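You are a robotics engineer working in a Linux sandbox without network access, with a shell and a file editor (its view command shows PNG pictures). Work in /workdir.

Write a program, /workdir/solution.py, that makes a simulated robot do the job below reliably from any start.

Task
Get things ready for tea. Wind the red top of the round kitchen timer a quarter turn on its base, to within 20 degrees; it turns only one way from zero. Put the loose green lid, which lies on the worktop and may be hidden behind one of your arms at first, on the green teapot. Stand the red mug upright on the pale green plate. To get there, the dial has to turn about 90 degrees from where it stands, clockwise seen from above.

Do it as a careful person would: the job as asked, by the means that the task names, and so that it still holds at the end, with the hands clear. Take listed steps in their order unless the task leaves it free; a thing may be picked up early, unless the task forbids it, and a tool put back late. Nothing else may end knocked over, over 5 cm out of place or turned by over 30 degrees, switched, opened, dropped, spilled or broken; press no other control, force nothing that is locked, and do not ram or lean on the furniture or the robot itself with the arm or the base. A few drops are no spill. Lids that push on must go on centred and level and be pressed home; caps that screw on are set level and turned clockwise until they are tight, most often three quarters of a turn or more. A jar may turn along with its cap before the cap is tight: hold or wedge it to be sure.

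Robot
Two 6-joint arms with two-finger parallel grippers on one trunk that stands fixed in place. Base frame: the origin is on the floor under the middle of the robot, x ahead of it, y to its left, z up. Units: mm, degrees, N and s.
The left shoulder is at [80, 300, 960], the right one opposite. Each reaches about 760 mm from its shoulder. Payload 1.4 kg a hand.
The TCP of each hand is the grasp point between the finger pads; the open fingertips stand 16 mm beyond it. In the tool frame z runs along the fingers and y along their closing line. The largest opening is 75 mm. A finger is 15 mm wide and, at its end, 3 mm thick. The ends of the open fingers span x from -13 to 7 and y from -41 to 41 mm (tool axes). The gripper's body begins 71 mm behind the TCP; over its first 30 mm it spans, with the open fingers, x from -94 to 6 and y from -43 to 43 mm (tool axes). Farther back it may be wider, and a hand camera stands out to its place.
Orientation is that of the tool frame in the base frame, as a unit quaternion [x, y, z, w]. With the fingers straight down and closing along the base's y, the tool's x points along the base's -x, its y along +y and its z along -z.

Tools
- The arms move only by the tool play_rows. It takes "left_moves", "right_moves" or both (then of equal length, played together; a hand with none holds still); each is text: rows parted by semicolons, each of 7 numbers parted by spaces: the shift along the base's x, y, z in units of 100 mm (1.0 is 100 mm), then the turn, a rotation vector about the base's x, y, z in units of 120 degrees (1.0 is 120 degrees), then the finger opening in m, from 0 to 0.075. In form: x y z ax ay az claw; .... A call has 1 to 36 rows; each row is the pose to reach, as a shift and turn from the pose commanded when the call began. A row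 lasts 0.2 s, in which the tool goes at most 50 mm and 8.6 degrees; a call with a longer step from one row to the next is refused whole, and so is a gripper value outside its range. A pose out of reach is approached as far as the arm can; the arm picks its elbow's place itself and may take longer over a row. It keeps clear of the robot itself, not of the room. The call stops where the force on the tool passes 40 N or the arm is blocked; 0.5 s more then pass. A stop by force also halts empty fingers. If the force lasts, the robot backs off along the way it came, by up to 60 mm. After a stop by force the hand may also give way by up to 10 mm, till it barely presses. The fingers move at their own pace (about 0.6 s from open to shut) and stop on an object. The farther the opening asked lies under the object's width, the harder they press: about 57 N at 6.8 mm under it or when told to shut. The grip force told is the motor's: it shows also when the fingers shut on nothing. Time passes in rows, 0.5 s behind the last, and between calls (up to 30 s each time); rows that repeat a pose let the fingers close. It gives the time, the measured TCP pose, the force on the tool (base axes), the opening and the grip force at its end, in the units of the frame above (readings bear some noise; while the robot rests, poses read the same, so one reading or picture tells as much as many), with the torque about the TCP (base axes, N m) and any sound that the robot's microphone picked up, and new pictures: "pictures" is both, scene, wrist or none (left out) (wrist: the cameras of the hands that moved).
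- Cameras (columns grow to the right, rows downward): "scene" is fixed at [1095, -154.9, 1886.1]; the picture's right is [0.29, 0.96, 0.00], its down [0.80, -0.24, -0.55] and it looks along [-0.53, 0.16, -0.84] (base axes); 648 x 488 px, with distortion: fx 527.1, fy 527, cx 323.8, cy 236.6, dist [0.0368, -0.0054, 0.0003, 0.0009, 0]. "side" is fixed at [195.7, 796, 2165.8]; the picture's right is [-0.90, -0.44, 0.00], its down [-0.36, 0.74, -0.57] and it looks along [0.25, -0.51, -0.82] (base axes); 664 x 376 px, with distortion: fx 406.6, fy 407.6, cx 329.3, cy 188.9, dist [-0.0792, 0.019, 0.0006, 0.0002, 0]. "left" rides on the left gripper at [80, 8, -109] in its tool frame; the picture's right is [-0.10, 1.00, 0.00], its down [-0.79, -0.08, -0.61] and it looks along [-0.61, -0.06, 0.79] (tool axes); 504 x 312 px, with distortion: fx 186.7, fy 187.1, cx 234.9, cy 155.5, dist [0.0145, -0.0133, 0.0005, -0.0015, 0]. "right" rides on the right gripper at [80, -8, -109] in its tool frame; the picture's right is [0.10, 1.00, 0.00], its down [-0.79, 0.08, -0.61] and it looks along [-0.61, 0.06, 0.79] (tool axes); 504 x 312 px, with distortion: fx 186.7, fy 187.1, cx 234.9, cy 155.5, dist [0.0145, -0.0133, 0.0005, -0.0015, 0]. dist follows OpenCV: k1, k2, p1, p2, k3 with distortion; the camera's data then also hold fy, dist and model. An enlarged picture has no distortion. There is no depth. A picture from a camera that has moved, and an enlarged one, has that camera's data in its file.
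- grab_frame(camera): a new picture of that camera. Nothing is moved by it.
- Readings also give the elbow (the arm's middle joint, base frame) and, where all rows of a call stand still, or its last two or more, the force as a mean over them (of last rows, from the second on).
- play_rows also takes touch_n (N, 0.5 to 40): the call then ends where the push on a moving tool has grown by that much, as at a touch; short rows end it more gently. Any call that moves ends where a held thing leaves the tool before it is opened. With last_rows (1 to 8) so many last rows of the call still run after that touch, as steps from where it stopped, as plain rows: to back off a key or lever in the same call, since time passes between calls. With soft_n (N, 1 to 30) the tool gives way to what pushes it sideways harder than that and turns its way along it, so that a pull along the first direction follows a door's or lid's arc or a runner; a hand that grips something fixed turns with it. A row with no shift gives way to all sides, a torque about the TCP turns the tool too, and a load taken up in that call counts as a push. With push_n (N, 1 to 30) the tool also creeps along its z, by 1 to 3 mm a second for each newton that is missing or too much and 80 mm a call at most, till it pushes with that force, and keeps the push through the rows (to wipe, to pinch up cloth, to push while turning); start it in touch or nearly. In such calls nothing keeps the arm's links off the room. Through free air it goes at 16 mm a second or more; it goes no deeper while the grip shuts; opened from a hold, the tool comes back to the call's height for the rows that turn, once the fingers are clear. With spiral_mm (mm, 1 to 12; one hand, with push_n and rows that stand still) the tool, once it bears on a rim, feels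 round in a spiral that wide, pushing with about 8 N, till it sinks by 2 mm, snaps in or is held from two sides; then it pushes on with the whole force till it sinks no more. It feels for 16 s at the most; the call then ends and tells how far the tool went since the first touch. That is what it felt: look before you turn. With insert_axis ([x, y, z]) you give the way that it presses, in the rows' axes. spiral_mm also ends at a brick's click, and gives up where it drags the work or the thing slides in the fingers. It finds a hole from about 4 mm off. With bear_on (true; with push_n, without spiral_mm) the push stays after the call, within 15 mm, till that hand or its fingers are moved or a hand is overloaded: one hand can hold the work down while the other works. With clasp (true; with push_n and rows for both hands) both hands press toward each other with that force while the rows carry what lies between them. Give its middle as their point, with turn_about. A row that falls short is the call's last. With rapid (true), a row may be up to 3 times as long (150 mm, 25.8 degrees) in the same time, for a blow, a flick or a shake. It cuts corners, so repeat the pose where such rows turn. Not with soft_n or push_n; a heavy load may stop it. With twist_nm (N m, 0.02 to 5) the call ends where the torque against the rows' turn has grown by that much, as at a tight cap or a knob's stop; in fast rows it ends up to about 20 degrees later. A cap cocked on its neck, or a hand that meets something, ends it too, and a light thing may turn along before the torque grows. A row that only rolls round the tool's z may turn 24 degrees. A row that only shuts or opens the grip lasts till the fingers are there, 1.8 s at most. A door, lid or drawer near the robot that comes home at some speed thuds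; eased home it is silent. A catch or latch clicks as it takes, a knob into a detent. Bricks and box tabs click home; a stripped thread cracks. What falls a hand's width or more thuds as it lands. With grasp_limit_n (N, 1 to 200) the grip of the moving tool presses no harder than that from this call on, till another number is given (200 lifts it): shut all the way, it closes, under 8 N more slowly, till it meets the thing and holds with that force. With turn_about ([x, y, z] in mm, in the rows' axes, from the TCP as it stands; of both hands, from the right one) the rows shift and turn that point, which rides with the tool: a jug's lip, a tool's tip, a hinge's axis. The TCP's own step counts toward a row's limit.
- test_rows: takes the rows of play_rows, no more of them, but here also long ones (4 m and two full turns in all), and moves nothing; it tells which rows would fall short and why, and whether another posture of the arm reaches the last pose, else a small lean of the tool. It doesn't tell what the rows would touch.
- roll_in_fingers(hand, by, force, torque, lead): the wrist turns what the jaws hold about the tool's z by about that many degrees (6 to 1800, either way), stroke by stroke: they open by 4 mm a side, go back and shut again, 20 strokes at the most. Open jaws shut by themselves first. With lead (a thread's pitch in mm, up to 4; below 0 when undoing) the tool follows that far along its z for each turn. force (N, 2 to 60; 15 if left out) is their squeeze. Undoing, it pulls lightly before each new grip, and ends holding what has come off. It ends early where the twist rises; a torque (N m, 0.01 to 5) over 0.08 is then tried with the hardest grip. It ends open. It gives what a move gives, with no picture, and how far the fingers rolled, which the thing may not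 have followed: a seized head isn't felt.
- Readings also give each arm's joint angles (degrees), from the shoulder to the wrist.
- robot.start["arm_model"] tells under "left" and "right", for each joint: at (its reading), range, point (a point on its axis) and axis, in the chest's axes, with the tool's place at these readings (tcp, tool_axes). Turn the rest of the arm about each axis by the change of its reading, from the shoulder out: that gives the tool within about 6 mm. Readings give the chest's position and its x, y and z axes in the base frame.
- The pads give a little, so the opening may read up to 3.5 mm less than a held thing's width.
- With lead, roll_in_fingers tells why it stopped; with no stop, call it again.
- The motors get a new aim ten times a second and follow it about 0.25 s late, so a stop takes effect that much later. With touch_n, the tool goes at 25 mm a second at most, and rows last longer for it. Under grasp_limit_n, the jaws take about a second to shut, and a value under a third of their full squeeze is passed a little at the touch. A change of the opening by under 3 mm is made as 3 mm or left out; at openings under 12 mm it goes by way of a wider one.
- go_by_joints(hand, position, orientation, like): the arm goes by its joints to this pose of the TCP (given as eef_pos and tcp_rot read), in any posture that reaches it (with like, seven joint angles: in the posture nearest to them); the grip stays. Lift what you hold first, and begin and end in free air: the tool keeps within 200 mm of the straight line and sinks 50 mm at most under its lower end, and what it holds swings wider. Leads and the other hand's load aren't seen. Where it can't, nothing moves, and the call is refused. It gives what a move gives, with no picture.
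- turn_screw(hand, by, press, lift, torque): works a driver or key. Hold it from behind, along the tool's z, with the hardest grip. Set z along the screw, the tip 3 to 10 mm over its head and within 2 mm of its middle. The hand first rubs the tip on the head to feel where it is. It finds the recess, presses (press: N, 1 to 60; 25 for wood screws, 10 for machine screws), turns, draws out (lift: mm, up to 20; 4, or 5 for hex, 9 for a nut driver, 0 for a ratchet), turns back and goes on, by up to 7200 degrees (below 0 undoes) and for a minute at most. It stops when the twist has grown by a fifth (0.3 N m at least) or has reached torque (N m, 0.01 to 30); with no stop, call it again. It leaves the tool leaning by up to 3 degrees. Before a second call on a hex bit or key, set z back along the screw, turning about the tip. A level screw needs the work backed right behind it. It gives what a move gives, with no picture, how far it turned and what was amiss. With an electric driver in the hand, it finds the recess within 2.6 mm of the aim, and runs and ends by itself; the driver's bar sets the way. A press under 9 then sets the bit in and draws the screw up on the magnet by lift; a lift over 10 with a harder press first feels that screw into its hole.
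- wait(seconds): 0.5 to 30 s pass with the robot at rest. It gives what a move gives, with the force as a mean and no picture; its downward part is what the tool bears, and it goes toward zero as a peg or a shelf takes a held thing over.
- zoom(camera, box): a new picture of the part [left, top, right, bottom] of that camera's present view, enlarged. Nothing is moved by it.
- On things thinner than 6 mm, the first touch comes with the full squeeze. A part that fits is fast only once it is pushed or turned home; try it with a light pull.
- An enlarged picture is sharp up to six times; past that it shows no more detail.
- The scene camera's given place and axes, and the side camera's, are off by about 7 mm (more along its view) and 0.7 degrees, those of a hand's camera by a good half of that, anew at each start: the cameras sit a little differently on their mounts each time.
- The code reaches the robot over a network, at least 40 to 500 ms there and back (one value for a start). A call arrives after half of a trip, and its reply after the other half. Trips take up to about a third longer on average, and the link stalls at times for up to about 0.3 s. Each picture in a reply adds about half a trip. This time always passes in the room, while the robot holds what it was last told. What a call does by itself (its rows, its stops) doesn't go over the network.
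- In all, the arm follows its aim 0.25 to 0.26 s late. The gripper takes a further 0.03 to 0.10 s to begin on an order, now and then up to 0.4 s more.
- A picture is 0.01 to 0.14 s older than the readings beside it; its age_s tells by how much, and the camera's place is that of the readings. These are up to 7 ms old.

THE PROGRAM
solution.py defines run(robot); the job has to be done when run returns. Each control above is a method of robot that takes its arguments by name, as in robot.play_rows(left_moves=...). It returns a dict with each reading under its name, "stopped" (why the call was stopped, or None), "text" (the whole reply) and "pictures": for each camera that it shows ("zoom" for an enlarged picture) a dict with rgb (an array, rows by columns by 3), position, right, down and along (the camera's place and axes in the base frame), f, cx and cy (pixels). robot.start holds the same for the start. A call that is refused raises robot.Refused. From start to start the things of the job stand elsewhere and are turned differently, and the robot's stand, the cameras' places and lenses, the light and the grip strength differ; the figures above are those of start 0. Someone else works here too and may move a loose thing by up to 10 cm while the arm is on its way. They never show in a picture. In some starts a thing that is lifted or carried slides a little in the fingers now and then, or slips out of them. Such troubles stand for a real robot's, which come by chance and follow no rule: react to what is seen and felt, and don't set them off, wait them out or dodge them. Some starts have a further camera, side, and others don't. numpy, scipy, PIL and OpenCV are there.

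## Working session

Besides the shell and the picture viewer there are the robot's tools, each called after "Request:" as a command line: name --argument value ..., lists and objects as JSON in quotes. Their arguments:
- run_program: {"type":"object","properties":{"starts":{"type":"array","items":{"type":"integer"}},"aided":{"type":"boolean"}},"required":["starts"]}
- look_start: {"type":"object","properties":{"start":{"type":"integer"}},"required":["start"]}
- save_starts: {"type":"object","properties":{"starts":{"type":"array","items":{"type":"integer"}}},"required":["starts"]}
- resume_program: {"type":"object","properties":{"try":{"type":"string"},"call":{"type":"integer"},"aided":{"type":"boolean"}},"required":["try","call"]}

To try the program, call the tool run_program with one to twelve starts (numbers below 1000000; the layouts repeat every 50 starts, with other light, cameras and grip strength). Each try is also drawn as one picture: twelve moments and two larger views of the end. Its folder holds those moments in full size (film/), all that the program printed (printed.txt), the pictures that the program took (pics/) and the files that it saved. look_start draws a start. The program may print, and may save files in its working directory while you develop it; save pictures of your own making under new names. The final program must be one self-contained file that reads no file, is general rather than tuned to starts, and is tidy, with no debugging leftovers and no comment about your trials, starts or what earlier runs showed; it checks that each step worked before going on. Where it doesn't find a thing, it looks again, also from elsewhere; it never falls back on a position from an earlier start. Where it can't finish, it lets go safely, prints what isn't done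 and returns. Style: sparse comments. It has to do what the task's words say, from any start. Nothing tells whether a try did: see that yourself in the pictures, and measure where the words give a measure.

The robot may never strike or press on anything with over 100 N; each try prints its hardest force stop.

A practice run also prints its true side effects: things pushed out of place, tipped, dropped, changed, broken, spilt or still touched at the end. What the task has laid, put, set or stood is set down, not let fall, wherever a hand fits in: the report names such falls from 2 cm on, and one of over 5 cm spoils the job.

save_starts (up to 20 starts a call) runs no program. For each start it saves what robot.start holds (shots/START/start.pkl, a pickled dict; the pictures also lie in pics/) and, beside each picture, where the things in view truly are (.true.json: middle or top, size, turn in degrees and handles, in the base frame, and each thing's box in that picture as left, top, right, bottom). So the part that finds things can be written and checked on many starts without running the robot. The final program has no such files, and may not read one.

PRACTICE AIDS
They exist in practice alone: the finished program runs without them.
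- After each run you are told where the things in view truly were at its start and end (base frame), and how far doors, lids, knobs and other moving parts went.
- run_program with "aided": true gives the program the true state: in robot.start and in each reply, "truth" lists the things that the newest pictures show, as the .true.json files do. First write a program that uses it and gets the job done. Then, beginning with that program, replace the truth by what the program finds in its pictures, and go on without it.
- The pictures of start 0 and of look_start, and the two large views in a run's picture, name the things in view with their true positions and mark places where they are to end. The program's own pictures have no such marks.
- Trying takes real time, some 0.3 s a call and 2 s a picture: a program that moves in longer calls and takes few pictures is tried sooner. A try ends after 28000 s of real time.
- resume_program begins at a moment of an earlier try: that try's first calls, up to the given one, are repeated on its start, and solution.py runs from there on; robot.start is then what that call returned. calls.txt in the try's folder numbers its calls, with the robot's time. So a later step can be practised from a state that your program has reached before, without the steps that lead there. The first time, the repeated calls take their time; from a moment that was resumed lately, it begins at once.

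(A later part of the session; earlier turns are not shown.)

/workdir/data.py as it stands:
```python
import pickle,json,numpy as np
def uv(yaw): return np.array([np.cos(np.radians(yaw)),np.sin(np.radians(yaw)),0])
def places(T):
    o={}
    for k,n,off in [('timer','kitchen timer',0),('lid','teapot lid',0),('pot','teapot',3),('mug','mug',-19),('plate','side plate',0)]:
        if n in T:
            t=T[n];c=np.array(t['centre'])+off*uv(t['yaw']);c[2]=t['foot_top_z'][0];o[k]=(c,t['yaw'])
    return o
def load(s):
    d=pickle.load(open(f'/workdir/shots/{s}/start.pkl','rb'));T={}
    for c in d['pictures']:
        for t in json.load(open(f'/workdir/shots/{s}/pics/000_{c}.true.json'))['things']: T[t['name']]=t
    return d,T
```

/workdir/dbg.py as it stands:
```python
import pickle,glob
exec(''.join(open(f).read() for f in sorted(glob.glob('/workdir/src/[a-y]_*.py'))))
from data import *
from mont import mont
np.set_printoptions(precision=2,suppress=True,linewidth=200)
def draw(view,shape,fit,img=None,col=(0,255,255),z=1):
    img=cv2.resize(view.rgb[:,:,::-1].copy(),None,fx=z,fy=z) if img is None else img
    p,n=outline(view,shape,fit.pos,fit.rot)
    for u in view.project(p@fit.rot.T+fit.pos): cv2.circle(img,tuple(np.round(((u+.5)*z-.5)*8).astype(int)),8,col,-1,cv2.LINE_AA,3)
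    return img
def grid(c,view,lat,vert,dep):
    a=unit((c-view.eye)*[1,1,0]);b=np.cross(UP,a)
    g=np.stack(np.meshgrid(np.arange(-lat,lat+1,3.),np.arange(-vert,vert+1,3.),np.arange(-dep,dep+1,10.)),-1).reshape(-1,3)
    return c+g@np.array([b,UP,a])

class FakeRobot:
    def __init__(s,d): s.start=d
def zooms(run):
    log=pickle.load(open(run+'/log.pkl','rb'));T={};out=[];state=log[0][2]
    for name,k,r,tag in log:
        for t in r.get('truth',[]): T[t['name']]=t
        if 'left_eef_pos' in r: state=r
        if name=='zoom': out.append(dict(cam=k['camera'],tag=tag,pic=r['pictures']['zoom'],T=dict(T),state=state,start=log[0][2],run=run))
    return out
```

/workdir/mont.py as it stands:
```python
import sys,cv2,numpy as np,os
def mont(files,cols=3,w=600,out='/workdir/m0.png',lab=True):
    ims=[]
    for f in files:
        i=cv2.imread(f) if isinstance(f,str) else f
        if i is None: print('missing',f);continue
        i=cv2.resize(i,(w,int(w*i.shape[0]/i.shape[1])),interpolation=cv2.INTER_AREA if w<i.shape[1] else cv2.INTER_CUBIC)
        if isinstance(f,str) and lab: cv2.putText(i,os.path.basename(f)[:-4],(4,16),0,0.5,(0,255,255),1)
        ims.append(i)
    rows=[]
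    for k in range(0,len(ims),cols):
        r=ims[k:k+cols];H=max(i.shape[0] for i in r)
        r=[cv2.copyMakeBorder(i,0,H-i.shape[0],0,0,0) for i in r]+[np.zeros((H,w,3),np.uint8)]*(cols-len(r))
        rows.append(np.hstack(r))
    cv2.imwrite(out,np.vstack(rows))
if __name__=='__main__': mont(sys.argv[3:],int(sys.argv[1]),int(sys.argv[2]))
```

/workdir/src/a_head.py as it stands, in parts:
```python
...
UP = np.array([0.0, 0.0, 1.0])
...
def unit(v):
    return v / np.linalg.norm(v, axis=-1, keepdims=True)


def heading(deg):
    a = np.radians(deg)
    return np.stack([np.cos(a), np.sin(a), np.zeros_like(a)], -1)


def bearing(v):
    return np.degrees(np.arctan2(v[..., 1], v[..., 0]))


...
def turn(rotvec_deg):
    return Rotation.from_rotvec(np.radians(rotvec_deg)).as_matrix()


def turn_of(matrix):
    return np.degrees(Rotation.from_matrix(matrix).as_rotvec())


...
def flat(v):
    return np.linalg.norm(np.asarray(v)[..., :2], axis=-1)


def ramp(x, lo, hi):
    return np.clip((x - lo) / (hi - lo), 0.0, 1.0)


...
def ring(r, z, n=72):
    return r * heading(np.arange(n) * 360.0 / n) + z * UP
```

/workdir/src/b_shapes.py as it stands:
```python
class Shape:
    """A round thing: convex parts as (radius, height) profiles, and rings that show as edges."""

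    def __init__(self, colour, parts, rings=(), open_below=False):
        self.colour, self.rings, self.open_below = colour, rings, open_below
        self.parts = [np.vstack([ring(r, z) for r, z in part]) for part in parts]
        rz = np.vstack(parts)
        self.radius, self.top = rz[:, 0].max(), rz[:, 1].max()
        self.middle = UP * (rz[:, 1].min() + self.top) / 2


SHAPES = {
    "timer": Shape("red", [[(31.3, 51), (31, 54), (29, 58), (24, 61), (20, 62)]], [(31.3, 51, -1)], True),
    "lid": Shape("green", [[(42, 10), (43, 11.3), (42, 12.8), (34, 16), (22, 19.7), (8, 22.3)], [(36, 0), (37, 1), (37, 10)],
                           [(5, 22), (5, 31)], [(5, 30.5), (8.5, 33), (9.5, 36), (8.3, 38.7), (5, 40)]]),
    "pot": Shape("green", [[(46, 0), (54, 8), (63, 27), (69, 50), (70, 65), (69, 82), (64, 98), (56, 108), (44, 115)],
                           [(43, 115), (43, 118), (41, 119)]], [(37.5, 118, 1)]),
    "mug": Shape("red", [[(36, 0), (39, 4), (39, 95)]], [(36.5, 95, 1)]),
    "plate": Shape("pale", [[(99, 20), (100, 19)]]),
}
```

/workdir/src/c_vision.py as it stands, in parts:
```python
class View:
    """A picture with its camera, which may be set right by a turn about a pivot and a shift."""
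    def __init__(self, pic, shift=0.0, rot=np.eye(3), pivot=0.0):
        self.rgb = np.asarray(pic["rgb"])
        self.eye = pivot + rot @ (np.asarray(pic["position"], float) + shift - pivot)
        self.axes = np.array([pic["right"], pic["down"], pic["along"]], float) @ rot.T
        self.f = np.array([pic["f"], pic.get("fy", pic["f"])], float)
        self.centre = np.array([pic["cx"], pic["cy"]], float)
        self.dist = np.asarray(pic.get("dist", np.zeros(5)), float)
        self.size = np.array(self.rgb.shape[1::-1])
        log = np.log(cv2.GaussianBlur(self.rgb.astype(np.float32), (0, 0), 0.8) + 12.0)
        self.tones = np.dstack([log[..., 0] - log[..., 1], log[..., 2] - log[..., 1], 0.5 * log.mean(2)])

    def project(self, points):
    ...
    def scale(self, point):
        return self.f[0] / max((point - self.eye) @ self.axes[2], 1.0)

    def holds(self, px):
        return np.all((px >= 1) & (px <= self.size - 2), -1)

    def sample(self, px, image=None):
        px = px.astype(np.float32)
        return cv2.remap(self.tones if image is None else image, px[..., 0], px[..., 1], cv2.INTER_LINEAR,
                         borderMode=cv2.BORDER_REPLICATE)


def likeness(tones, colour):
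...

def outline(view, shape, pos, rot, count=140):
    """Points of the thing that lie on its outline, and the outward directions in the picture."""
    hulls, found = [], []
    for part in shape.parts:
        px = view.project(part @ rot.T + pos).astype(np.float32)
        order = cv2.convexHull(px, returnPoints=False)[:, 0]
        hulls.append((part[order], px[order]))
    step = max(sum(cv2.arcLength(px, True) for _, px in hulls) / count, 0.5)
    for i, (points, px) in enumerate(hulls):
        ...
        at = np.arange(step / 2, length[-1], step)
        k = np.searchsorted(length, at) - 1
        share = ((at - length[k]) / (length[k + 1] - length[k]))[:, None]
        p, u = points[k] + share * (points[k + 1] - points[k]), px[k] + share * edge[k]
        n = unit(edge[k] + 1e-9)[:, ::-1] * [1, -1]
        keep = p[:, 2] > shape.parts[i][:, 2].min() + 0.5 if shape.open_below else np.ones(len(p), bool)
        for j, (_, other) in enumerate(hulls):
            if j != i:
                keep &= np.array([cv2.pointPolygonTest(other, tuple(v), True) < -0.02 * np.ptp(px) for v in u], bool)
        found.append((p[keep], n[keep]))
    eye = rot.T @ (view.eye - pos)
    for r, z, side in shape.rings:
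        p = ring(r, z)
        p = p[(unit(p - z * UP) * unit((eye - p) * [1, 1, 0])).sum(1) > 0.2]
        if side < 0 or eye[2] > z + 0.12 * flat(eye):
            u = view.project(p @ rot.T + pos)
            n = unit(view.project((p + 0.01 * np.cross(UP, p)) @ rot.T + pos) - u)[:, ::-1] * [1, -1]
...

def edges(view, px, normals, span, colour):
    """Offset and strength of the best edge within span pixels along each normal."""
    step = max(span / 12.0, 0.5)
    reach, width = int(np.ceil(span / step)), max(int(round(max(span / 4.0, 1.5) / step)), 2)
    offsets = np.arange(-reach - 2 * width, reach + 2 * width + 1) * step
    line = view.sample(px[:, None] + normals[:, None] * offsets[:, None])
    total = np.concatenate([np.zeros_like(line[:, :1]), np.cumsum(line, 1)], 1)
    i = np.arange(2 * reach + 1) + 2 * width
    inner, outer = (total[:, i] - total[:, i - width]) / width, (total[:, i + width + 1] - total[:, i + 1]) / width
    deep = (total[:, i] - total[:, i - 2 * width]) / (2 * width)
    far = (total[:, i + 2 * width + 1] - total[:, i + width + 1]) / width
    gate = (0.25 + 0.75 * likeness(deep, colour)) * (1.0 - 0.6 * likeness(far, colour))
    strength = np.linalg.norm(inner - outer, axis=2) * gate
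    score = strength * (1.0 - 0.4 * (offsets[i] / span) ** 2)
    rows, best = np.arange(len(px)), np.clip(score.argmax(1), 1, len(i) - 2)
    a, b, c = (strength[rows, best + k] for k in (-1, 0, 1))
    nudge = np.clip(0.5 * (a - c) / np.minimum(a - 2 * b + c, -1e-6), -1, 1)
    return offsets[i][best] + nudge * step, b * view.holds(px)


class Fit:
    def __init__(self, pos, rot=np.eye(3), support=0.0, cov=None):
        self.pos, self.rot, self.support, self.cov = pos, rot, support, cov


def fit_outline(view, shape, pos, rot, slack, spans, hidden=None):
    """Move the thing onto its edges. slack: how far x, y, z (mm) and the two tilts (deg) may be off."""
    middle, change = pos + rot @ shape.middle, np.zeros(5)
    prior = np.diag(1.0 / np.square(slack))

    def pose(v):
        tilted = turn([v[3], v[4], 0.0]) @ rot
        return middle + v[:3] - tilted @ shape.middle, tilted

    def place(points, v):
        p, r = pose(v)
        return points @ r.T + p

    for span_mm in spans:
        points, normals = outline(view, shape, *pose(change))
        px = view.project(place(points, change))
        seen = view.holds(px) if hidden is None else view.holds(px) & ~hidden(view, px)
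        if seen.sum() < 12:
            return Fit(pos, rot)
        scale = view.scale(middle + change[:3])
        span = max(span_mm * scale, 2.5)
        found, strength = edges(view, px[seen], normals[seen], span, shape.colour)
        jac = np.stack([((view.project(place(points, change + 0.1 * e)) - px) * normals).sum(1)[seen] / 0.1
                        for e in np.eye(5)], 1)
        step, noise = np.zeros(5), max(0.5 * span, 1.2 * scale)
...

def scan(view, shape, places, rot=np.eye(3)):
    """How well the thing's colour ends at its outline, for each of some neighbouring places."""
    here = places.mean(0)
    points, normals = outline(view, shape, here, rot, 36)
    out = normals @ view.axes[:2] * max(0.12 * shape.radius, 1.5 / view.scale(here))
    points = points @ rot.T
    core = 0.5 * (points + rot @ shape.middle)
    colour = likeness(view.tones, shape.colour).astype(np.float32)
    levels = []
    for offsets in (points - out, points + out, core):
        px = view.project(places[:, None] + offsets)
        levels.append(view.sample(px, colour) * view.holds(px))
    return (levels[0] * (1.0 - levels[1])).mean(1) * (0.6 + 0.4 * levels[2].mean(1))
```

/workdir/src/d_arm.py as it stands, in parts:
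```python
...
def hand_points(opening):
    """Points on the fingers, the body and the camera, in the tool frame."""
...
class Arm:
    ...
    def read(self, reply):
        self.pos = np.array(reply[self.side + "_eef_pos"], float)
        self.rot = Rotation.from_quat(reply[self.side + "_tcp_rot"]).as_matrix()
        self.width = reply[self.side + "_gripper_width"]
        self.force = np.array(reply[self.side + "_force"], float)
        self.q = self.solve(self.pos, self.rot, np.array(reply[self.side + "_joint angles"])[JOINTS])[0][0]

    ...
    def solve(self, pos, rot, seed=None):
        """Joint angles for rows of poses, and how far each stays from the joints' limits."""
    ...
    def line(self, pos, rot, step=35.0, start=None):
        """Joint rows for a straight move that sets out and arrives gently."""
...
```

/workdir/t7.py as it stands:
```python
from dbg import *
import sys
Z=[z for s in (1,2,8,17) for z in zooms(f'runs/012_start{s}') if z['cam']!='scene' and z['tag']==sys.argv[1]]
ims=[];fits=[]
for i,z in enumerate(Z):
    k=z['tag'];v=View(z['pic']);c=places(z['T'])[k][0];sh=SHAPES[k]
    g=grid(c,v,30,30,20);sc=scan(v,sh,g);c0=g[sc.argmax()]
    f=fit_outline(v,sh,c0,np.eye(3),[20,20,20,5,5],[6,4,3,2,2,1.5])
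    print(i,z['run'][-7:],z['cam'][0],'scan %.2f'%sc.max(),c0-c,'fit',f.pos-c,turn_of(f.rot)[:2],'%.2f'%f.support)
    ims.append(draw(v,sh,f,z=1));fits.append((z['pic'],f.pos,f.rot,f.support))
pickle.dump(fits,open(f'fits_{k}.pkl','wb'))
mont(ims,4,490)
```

View /workdir/m0.png

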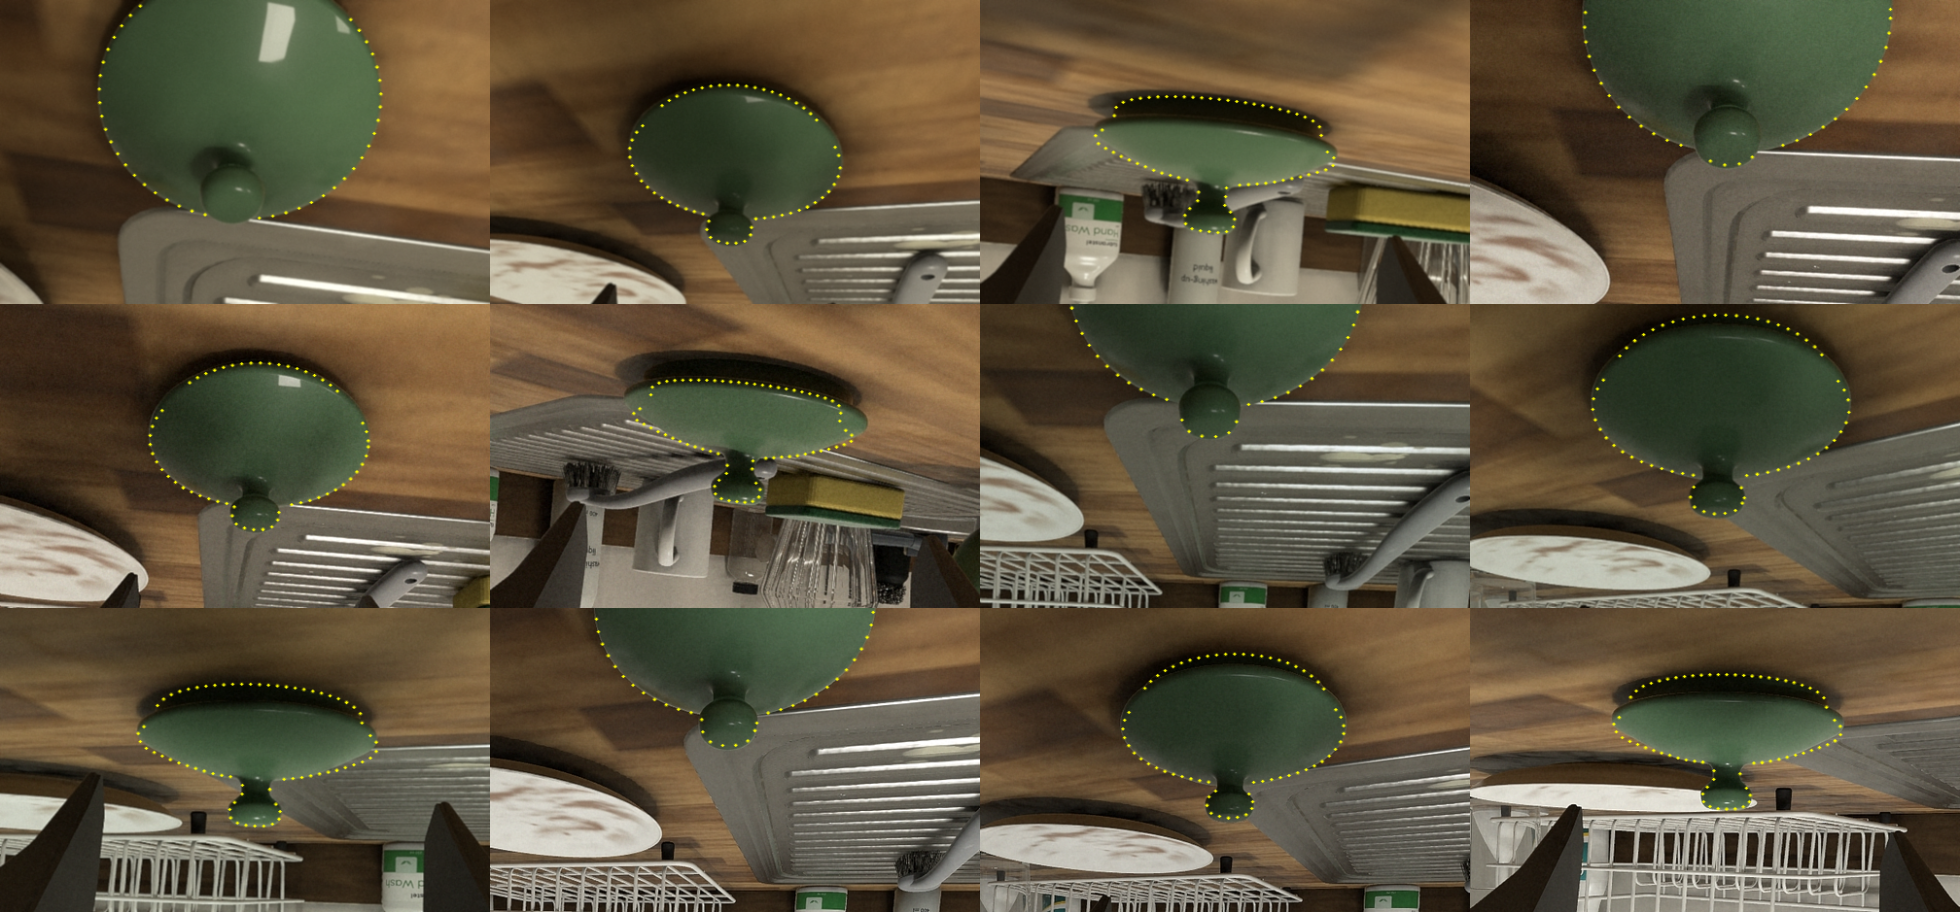

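```bash
cd /workdir && python3 - <<'E'
s=open('src/b_shapes.py').read()
s=s.replace(" [(36, 0), (37, 1), (37, 10)],","")
s=s.replace("self.colour, self.rings, self.open_below = colour, rings, open_below","self.colour, self.profiles, self.rings, self.open_below = colour, parts, rings, open_below")
open('src/b_shapes.py','w').write(s)
s=open('src/c_vision.py').read()
s=s.replace("< -0.02 * np.ptp(px) for v in u], bool)","< -view.scale(pos) for v in u], bool)")
open('src/c_vision.py','w').write(s)
E
cat > prof.py <<'E'
from dbg import *
import sys
from scipy.spatial import cKDTree
def refit(k,fits,fixed,iters=5,hidden=None):
    sh=SHAPES[k];sizes=[len(p) for p in sh.profiles]
    x0=np.r_[np.vstack(sh.profiles).ravel(),np.array([r[:2] for r in sh.rings]).ravel()].astype(float);x=x0.copy();n=2*sum(sizes)
    def mk(x):
        parts=np.split(x[:n].reshape(-1,2),np.cumsum(sizes)[:-1])
        return Shape(sh.colour,[p.tolist() for p in parts],[(a,b,r[2]) for (a,b),r in zip(x[n:].reshape(-1,2),sh.rings)],sh.open_below)
    V=[View(f[0]) for f in fits];P=[(f[1],f[2]) for f in fits]
    def dist(v,s,pose,pts,nn):
        p,nr=outline(v,s,*pose,count=500);u=v.project(p@pose[1].T+pose[0])
        i=cKDTree(np.c_[u,15*nr]).query(np.c_[pts,15*nn])[1];return ((pts-u[i])*nr[i]).sum(1)/v.scale(pose[0])
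    for it in range(iters):
        s=mk(x);Hs=np.diag(np.where(np.isin(np.arange(len(x)),fixed),1e5,3.));g=Hs@(x0-x);sup=[]
        for i,v in enumerate(V):
            f=fit_outline(v,s,*P[i],[20,20,20,5,5],[3,2,1.5,1.5],hidden);P[i]=(f.pos,f.rot);sup.append(f.support)
            p,nr=outline(v,s,*P[i],count=250);u=v.project(p@f.rot.T+f.pos);ok=v.holds(u)
            if hidden: ok&=~hidden(v,u)
            u,nr=u[ok],nr[ok]
            o,st=edges(v,u,nr,(2.5 if it<2 else 1.5)*v.scale(f.pos),s.colour);pts=u+nr*o[:,None]
            r0=dist(v,s,P[i],pts,nr);w=ramp(st,.02,.12)/(1+(r0/(1.5 if it<2 else .6))**2)**2
            Jx=np.stack([(dist(v,mk(x+.3*e),P[i],pts,nr)-r0)/.3 for e in np.eye(len(x))],1).clip(-2,2)
            Jp=np.stack([(dist(v,s,(f.pos+.3*e[:3],turn([.3*e[3],.3*e[4],0])@f.rot),pts,nr)-r0)/.3 for e in np.eye(5)],1).clip(-3,3)
            A=(Jp.T*w)@Jp+np.eye(5)*.02;B=(Jp.T*w)@Jx;S=np.linalg.solve(A,np.c_[B,Jp.T@(w*r0)])
            Hs+=(Jx.T*w)@Jx-B.T@S[:,:-1];g-=Jx.T@(w*r0)-B.T@S[:,-1]
        x+=np.linalg.solve(Hs,g);print(it,np.mean(sup).round(2))
    s=mk(x);print([[tuple(np.round(v,1).tolist()) for v in p] for p in s.profiles],[tuple(np.round(r,1).tolist()) for r in s.rings])
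if __name__=='__main__':
    k=sys.argv[1];fits=[f for f in pickle.load(open(f'fits_{k}.pkl','rb')) if f[3]>float(sys.argv[2])]
    refit(k,fits,eval(sys.argv[3]))
E
python3 t7.py lid >/dev/null; python3 prof.py lid 0.5 "[2,25]"; python3 t7.py pot
```

```text
0 0.79
1 0.83
2 0.86
3 0.86
4 0.86
[[(42.5, 9.6), (43.0, 10.8), (41.5, 11.8), (33.8, 15.6), (22.2, 20.4), (8.0, 22.4)], [(5.0, 22.0), (4.8, 31.0)], [(5.0, 30.5), (8.3, 33.3), (9.4, 36.0), (8.5, 39.6), (5.1, 40.0)]] []
0 _start1 r scan 0.52 [27.25 -9.92 27.  ] fit [ 35.24 -10.63  22.01] [-2.67  1.99] 0.19
1 _start1 r scan 0.83 [7.4  7.36 3.  ] fit [ 0.74  8.06 -0.65] [1.57 3.38] 0.39
2 _start1 r scan 0.84 [13.82 14.77  6.  ] fit [7.03 4.5  4.42] [0.56 0.85] 0.58
3 _start2 r scan 0.40 [-23.14  21.56  21.  ] fit [-12.5   30.07  18.11] [-0.11 -0.55] 0.35
4 _start2 r scan 0.53 [20.86  6.78  6.  ] fit [21.08  2.61 11.71] [-1.18  0.41] 0.24
5 _start2 r scan 0.87 [20.22  0.24  0.  ] fit [16.78  2.59 -2.43] [0.05 0.32] 0.36
```

View /workdir/m0.png

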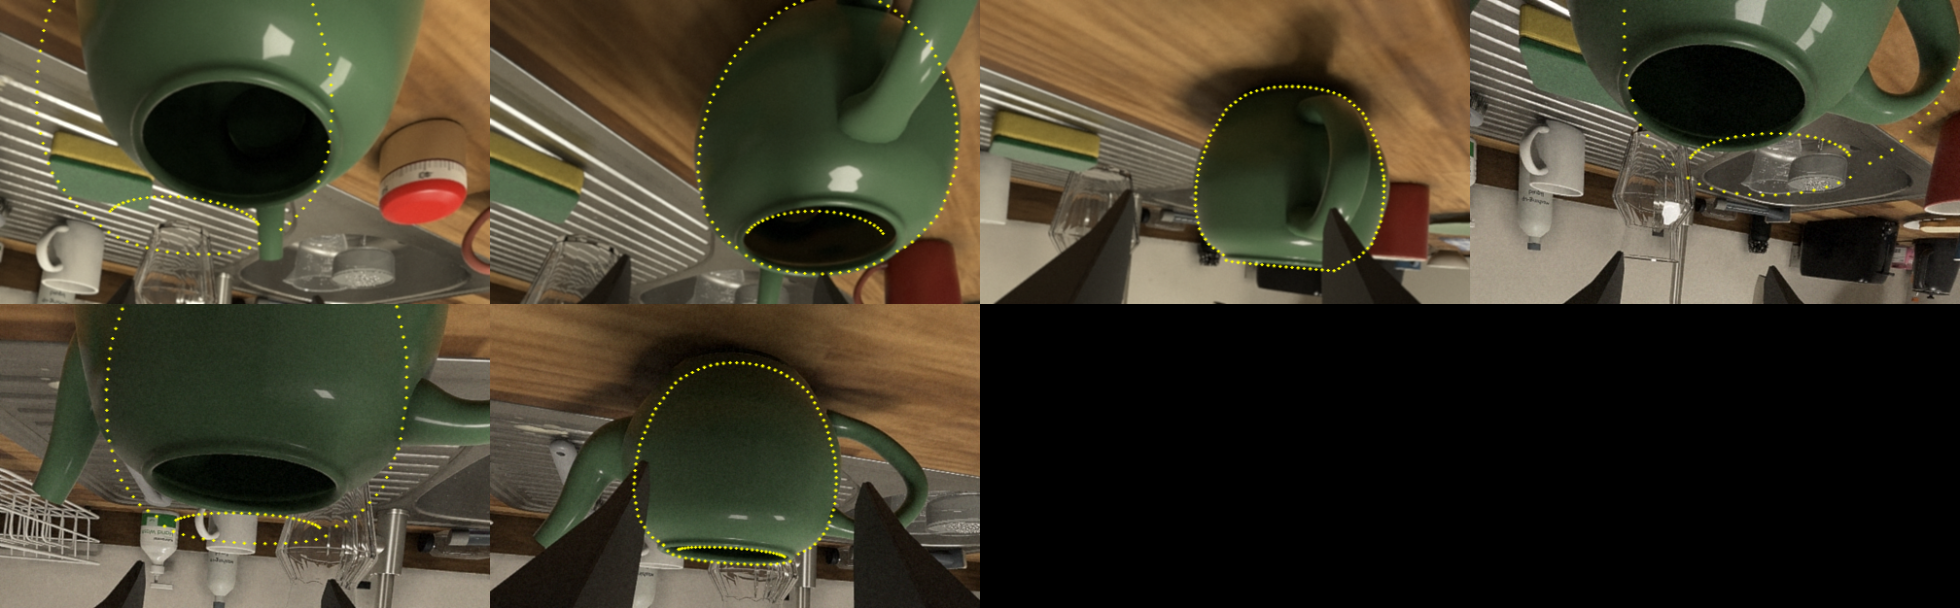

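```bash
cd /workdir && cat > t8.py <<'E'
from dbg import *
Z=[z for s in (1,2,8,17) for z in zooms(f'runs/012_start{s}') if z['tag']=='fingers']
ims=[]
for z in Z:
    v=View(z['pic']);h=z['cam'];st=z['state'];p=np.array(st[h+'_eef_pos']);R=Rotation.from_quat(st[h+'_tcp_rot']).as_matrix()
    im=cv2.resize((255*(v.rgb[:,:,::-1]/255.)**.6).astype(np.uint8),None,fx=2,fy=2,interpolation=cv2.INTER_CUBIC)
    for u in v.project(hand_points(75)@R.T+p): cv2.circle(im,tuple(np.round(u*2+.5).astype(int)),3,(0,255,255),-1)
    ims.append(im);print(h,R.T@(v.eye-p),st[h+'_gripper_width'])
mont(ims[:6],2,900)
E
python3 t8.py
```

```text
left [  80.14    8.1  -108.7 ] 75.0
right [  79.9    -7.72 -109.73] 75.0
left [  79.86    8.73 -108.81] 75.0
right [  79.44   -7.54 -110.46] 75.0
left [  80.09    6.73 -109.03] 75.0
right [  79.2    -7.8  -109.55] 75.0
left [  80.73    8.56 -109.52] 74.9
right [  79.35   -7.91 -109.81] 74.9
```

View /workdir/m0.png

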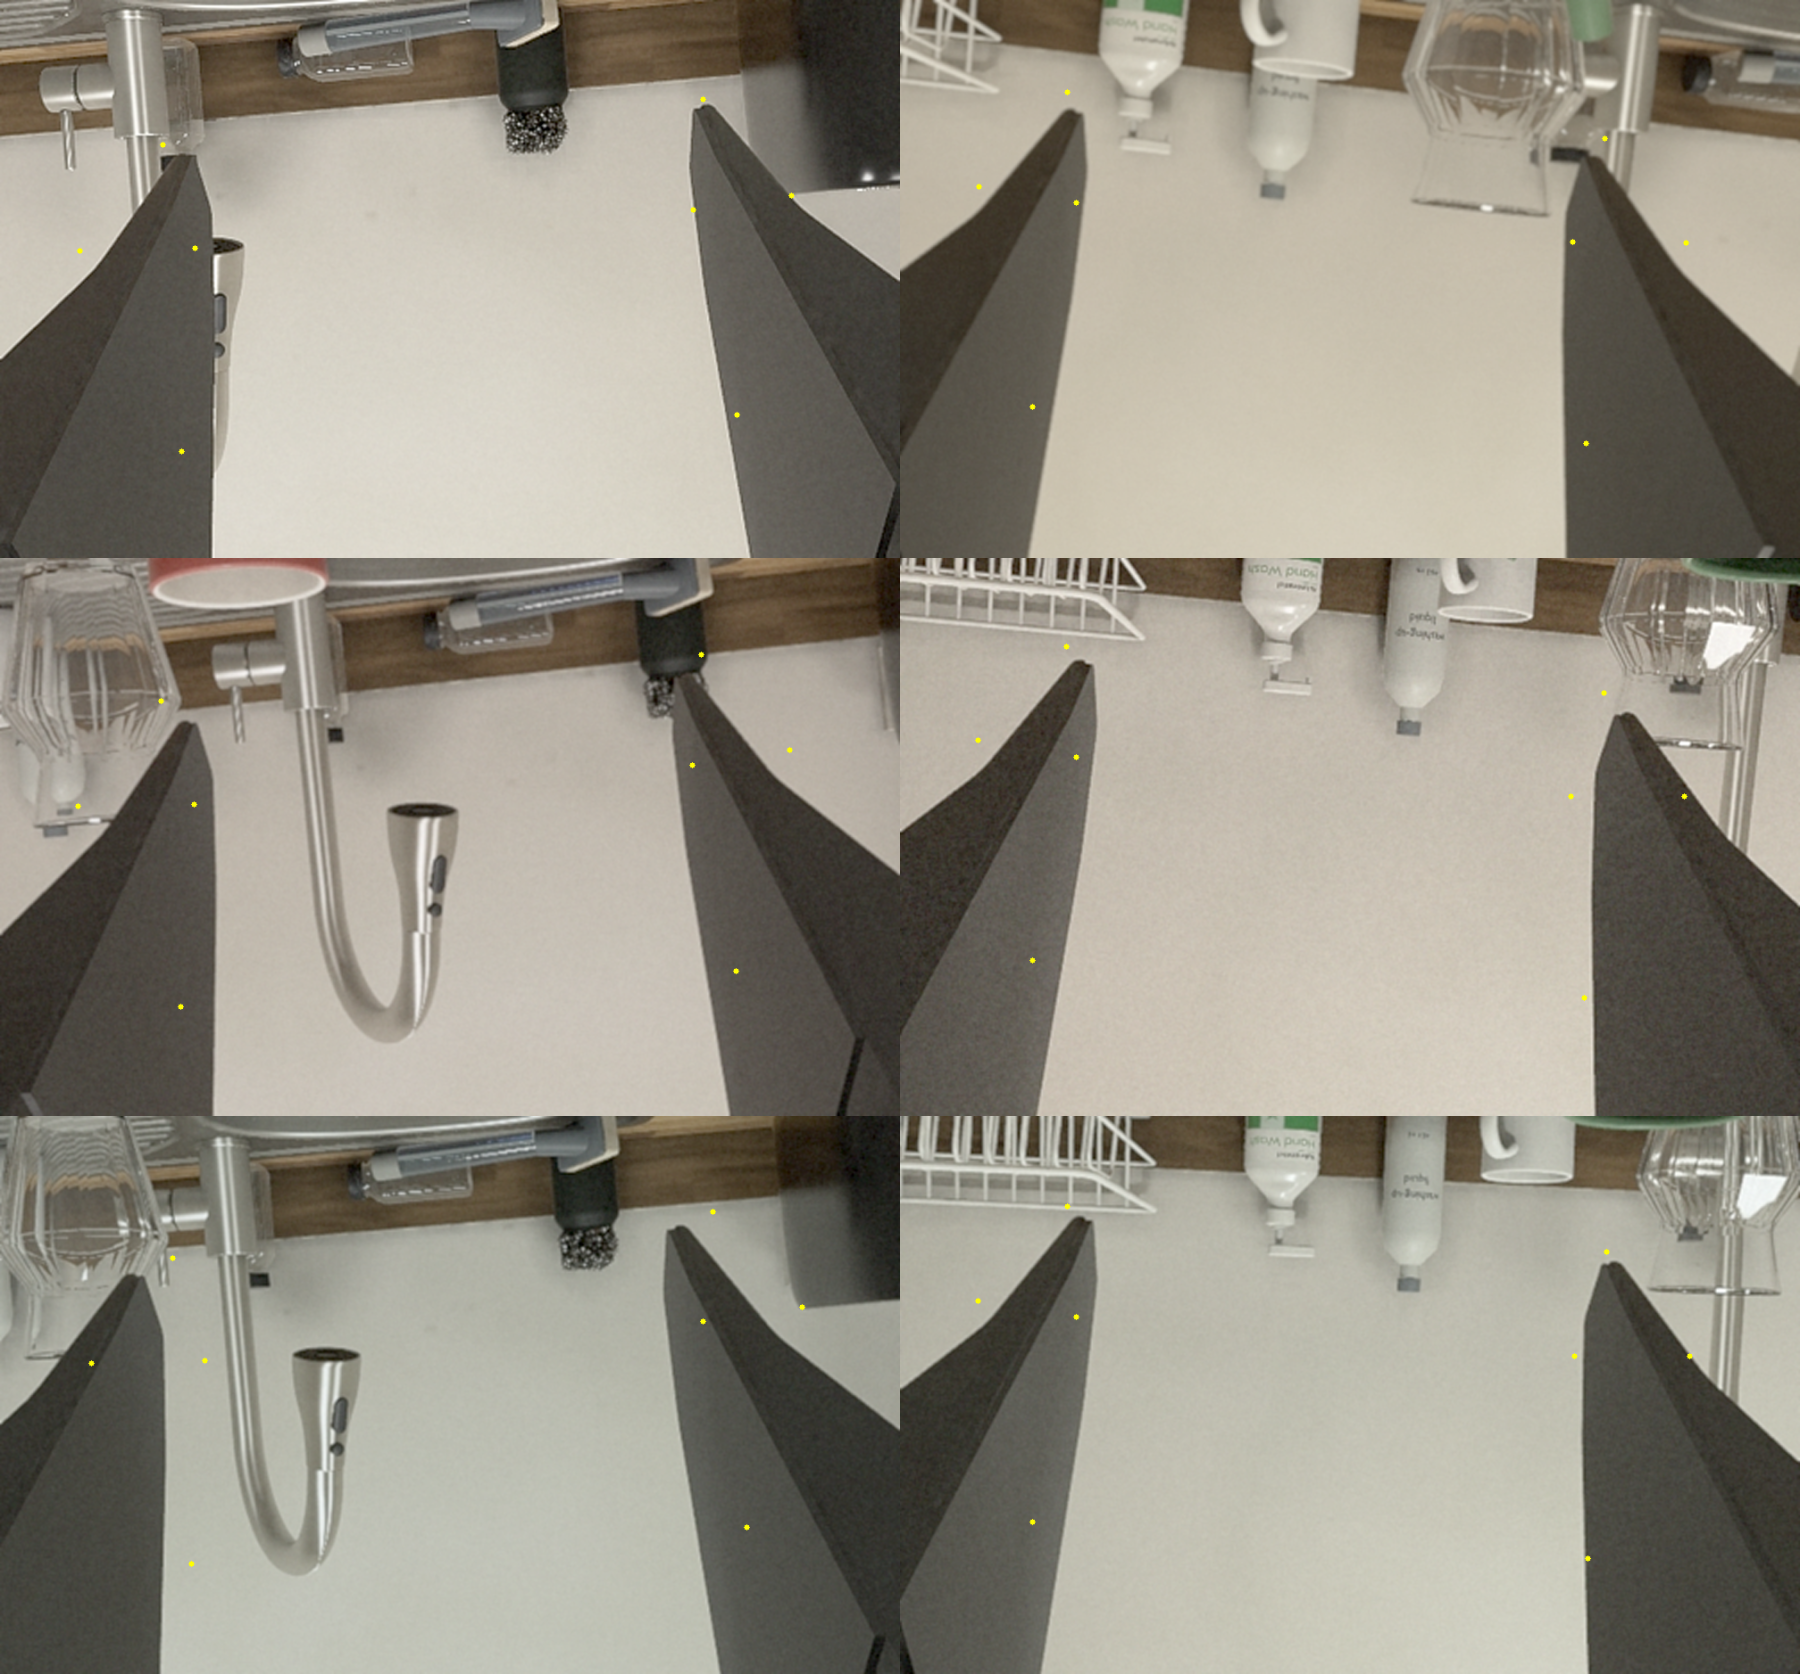

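```bash
cd /workdir && cat > src/b_shapes.py <<'E'


def along_path(points, px, step):
    """Evenly spaced points along a path in the picture, and the normals to its right."""
    edge = np.diff(px, axis=0)
    length = np.r_[0, np.cumsum(np.linalg.norm(edge, axis=1) + 1e-9)]
    at = np.arange(min(step, length[-1]) / 2, length[-1], step)
    k = np.searchsorted(length, at) - 1
    share = ((at - length[k]) / (length[k + 1] - length[k]))[:, None]
    return points[k] + share * (points[k + 1] - points[k]), unit(edge[k] + 1e-9)[:, ::-1] * [1, -1]


class Shape:
    """A round thing: convex parts as (radius, height) profiles, and the mouth's radius and height."""

    def __init__(self, colour, profiles, mouth=None):
        self.colour, self.profiles, self.mouth = colour, profiles, mouth
        self.parts = [np.vstack([ring(r, z) for r, z in profile]) for profile in profiles]
        self.points = np.vstack(self.parts)
        self.radius, self.top = flat(self.points).max(), self.points[:, 2].max()
        self.middle = UP * (self.points[:, 2].min() + self.top) / 2

    def outline(self, view, pos, rot, count=140):
        """Points of the thing that lie on its edges, and the outward directions in the picture."""
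        def project(points):
            return view.project(points @ rot.T + pos)

        hulls = []
        for part in self.parts:
            order = cv2.convexHull(project(part).astype(np.float32), returnPoints=False)[:, 0]
            hulls.append(part[np.r_[order, order[0]]])
        shadows = [project(hull).astype(np.float32) for hull in hulls]
        step = max(sum(cv2.arcLength(px, True) for px in shadows) / count, 0.5)
        found = []
        for hull, px in zip(hulls, shadows):
            points, normals = along_path(hull, px.astype(float), step)
            keep = np.ones(len(points), bool)
            for other in shadows:
                if other is not px:
                    keep &= [cv2.pointPolygonTest(other, tuple(u), True) < -view.scale(pos) for u in project(points)]
            found.append((points[keep], normals[keep]))
        eye = rot.T @ (view.eye - pos)
        if self.mouth and eye[2] > self.mouth[1] + 0.12 * flat(eye):
            r, z = self.mouth
            reach = 180 if self.colour == "green" else 78
            rim = r * heading(bearing(eye) + np.linspace(-reach, reach, 60)) + z * UP
            found.append(along_path(rim, project(rim), step))
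        return np.vstack([p for p, _ in found]), np.vstack([n for _, n in found])

    def in_mouth(self, eye, points):
        if not self.mouth:
            return np.zeros(len(points), bool)
        share = (self.mouth[1] - eye[2]) / (points[:, 2] - eye[2] + 1e-9)
        return (share > 0) & (flat(eye + share[:, None] * (points - eye)) < self.mouth[0])


class Fingers:
    """The open fingers' edges as the hand's camera sees them, in the tool frame."""
    colour, radius, middle, mouth, in_mouth = "dark", 20.0, np.zeros(3), None, Shape.in_mouth
    edge = np.array([(-40, 37.5, -14), (-7, 37.5, 16), (4, 37.5, 16), (4, 40, 16), (5, 45, -10), (5, 53, -30)], float)

    def outline(self, view, pos, rot, count=140):
        paths = [self.edge, self.edge[::-1] * [1, -1, 1]]
        step = 200.0 * view.scale(pos) / count
        found = [along_path(path, view.project(path @ rot.T + pos), step) for path in paths]
        return np.vstack([p for p, _ in found]), np.vstack([n for _, n in found])


SHAPES = {
    "timer": Shape("red", [[(31.3, 51), (31, 54), (29, 58), (24, 61), (20, 62)]]),
    "lid": Shape("green", [[(42.5, 9.6), (43, 10.8), (41.5, 11.8), (33.8, 15.6), (22.2, 20.4), (8, 22.4)],
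                           [(5, 22), (4.8, 31)], [(5, 30.5), (8.3, 33.3), (9.4, 36), (8.5, 39.6), (5.1, 40)]]),
    "pot": Shape("green", [[(46, 0), (54, 8), (63, 27), (69, 50), (70, 65), (69, 82), (64, 98), (56, 108), (44, 115)],
                           [(43, 115), (43, 118), (41, 119)]], (38.5, 118)),
    "mug": Shape("red", [[(36, 0), (39, 4), (39, 95)]], (36.5, 95)),
    "plate": Shape("pale", [[(99, 20), (100, 19)]]),
}
E
python3 - <<'E'
s=open('/workdir/src/c_vision.py').read()
i=s.index('def outline(');j=s.index('def edges(')
s=s[:i]+s[j:]
s=s.replace('''        log = np.log(''','''        self.clear = np.ones(self.rgb.shape[:2], np.uint8)
        log = np.log(''')
s=s.replace('''    def holds(self, px):
        return np.all((px >= 1) & (px <= self.size - 2), -1)
''','''    def hide(self, points, margin):
        """Leave out what lies behind these points' hull, and margin mm around it."""
        hull = cv2.convexHull(np.round(self.project(points)).astype(np.int32))
        cv2.fillConvexPoly(self.clear, hull, 0)
        cv2.polylines(self.clear, [hull], True, 0, int(np.clip(2 * margin * self.scale(points.mean(0)), 1, 100)))

    def holds(self, px):
        at = np.clip(px, 0, self.size - 1).astype(int)
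        return np.all((px >= 1) & (px <= self.size - 2), -1) & (self.clear[at[..., 1], at[..., 0]] > 0)
''')
s=s.replace("slack, spans, hidden=None):","slack, spans=(6, 4, 3, 2, 1.5, 1.5)):").replace("outline(view, shape, *pose(change))","shape.outline(view, *pose(change))")
s=s.replace("seen = view.holds(px) if hidden is None else view.holds(px) & ~hidden(view, px)","seen = view.holds(px)")
i=s.index('def scan(')
s=s[:i]+'''def scan(view, shape, places, rot=np.eye(3)):
    """How well the thing's colour ends at its outline, for each of some neighbouring places."""
    here = places.mean(0)
    points, normals = shape.outline(view, here, rot, 44)
    out = normals @ view.axes[:2] @ rot
    near, far = max(0.05 * shape.radius, 1.2 / view.scale(here)), max(0.22 * shape.radius, 2.5 / view.scale(here))
    solid = ~shape.in_mouth(rot.T @ (view.eye - here), points - far * out)
    colour = likeness(view.tones, shape.colour).astype(np.float32)
    total = count = 0.0
    for width in (near, far):
        inner, outer = (view.project(places[:, None] + (points + s * width * out)[solid] @ rot.T) for s in (-1, 1))
        seen = view.holds(inner) & view.holds(outer)
        total = total + (view.sample(inner, colour) * (1.0 - view.sample(outer, colour)) * seen).sum(1)
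        count = count + seen.sum(1)
    return total / np.maximum(count, 0.8 * solid.sum())


def places_round(view, pos, aside, up, deep, step=3.0):
    """A grid of places about pos: across the view, up and down, and along the view."""
    ahead = unit((pos - view.eye) * [1, 1, 0])
    ranges = [np.arange(-int(r / s), int(r / s) + 1) * s for r, s in ((aside, step), (up, step), (deep, 2 * step))]
    return pos + np.stack(np.meshgrid(*ranges), -1).reshape(-1, 3) @ np.array([np.cross(UP, ahead), UP, ahead])


def locate(view, shape, pos, rot, window, tilt):
    """The best fit within a window (aside, up, deep, mm) about pos, tilted by some tilt degrees at most."""
    places = places_round(view, pos, *window)
    score, best = scan(view, shape, places, rot), Fit(pos, rot)
    for _ in range(3):
        k = score.argmax()
        if score[k] < 0.12:
            break
        fit = fit_outline(view, shape, places[k], rot, [12, 12, 12 if window[1] else 0.01, tilt, tilt])
        fit.score = scan(view, shape, fit.pos[None], fit.rot)[0]
        if fit.worth() > best.worth():
            best = fit
        if best.support > 0.8:
            break
        score = np.where(np.linalg.norm(places - places[k], axis=1) < 12, 0.0, score)
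    return best
'''
s=s.replace('''        self.pos, self.rot, self.support, self.cov = pos, rot, support, cov
''','''        self.pos, self.rot, self.support, self.cov, self.score = pos, rot, support, cov, 0.0

    def worth(self):
        return self.support * (0.3 + self.score)
''')
open('/workdir/src/c_vision.py','w').write(s)
s=open('/workdir/dbg.py').read()
s=s.replace("p,n=outline(view,shape,fit.pos,fit.rot)\n    for u in view.project(p@fit.rot.T+fit.pos):","p,n=shape.outline(view,fit.pos,fit.rot)\n    U=view.project(p@fit.rot.T+fit.pos)\n    for u,nn in zip(U[view.holds(U)],n[view.holds(U)]):\n        if normals: cv2.line(img,tuple((u*z).astype(int)),tuple((u*z+6*nn).astype(int)),(255,0,255))\n       ").replace("z=1):","z=1,normals=False):")
s+='''
def toolpose(z):
    st=z['state'];h=z['cam'];return np.array(st[h+'_eef_pos']),Rotation.from_quat(st[h+'_tcp_rot']).as_matrix()
def wview(z,shift=np.zeros(3)):
    p,R=toolpose(z);v=View(z['pic'],R@shift);w=z['state'][z['cam']+'_gripper_width']
    for sg in (1,-1):
        e=Fingers.edge+[0,(w-75)/2,0];v.hide(np.vstack([e,[(5,w/2+27,-57),(-90,w/2,-68)]])*[1,sg,1]@R.T+p,4)
    return v
'''
open('/workdir/dbg.py','w').write(s)
E
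cat > t7.py <<'E'
from dbg import *
import sys,time
Z=[z for s in (1,2,8,17) for z in zooms(f'runs/012_start{s}') if z['cam']!='scene' and z['tag'] in sys.argv[1].split(',')]
ims=[];fits=[]
for i,z in enumerate(Z):
    k=z['tag'];t=time.time()
    if k=='fingers': v=View(z['pic']);c,R=toolpose(z);sh=Fingers();f=locate(v,sh,c,R,(9,9,6),.01)
    else: v=wview(z);c=places(z['T'])[k][0];sh=SHAPES[k];R=np.eye(3);f=locate(v,sh,c,R,(30,24,30),5)
    print(i,z['run'][-7:],z['cam'][0],k,'fit',(f.pos-c)@R,turn_of(f.rot@R.T)[:2],'%.2f %.2f %.2fs'%(f.support,f.score,time.time()-t))
    ims.append(draw(v,sh,f,z=1,normals=True));fits.append((z,f.pos,f.rot,f.support))
pickle.dump(fits,open(f'fits_{k}.pkl','wb'))
mont(ims[:20],4,490)
E
python3 t7.py pot,fingers
```

```text
0 _start1 l fingers fit [ 1.49  2.06 -2.4 ] [-0.  0.] 0.66 0.79 0.03s
1 _start1 r fingers fit [ 0.91 -0.61 -4.87] [0. 0.] 0.72 0.86 0.03s
2 _start1 r pot fit [ 6.44  6.44 -0.04] [ 2.07 -1.38] 0.54 0.35 0.09s
3 _start1 r pot fit [3.46 7.32 0.13] [1.63 0.25] 0.47 0.68 0.08s
4 _start1 r pot fit [5.08 3.31 5.01] [0.49 1.57] 0.58 0.76 0.08s
5 _start2 l fingers fit [-2.76  0.7  -0.17] [-0.  0.] 0.71 0.86 0.03s
6 _start2 r fingers fit [  4.67   2.05 -10.53] [0. 0.] 0.70 0.85 0.03s
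7 _start2 r pot fit [-18.98   9.2   25.09] [ 1.35 -4.65] 0.28 0.28 0.09s
8 _start2 r pot fit [-36.72 -15.7   17.73] [2.9  2.38] 0.21 0.47 0.09s
9 _start2 r pot fit [26.54 -2.84 -0.84] [-6.21  0.97] 0.35 0.69 0.09s
10 _start8 l fingers fit [ 5.19 -4.96 -9.15] [-0. -0.] 0.72 0.89 0.03s
11 _start8 r fingers fit [ 3.11  1.49 -6.25] [-0.  0.] 0.73 0.86 0.03s
12 start17 l fingers fit [  5.53  -0.55 -10.28] [-0.  0.] 0.71 0.88 0.03s
13 start17 r fingers fit [-1.58  2.78 -0.15] [-0.  0.] 0.74 0.82 0.03s
```

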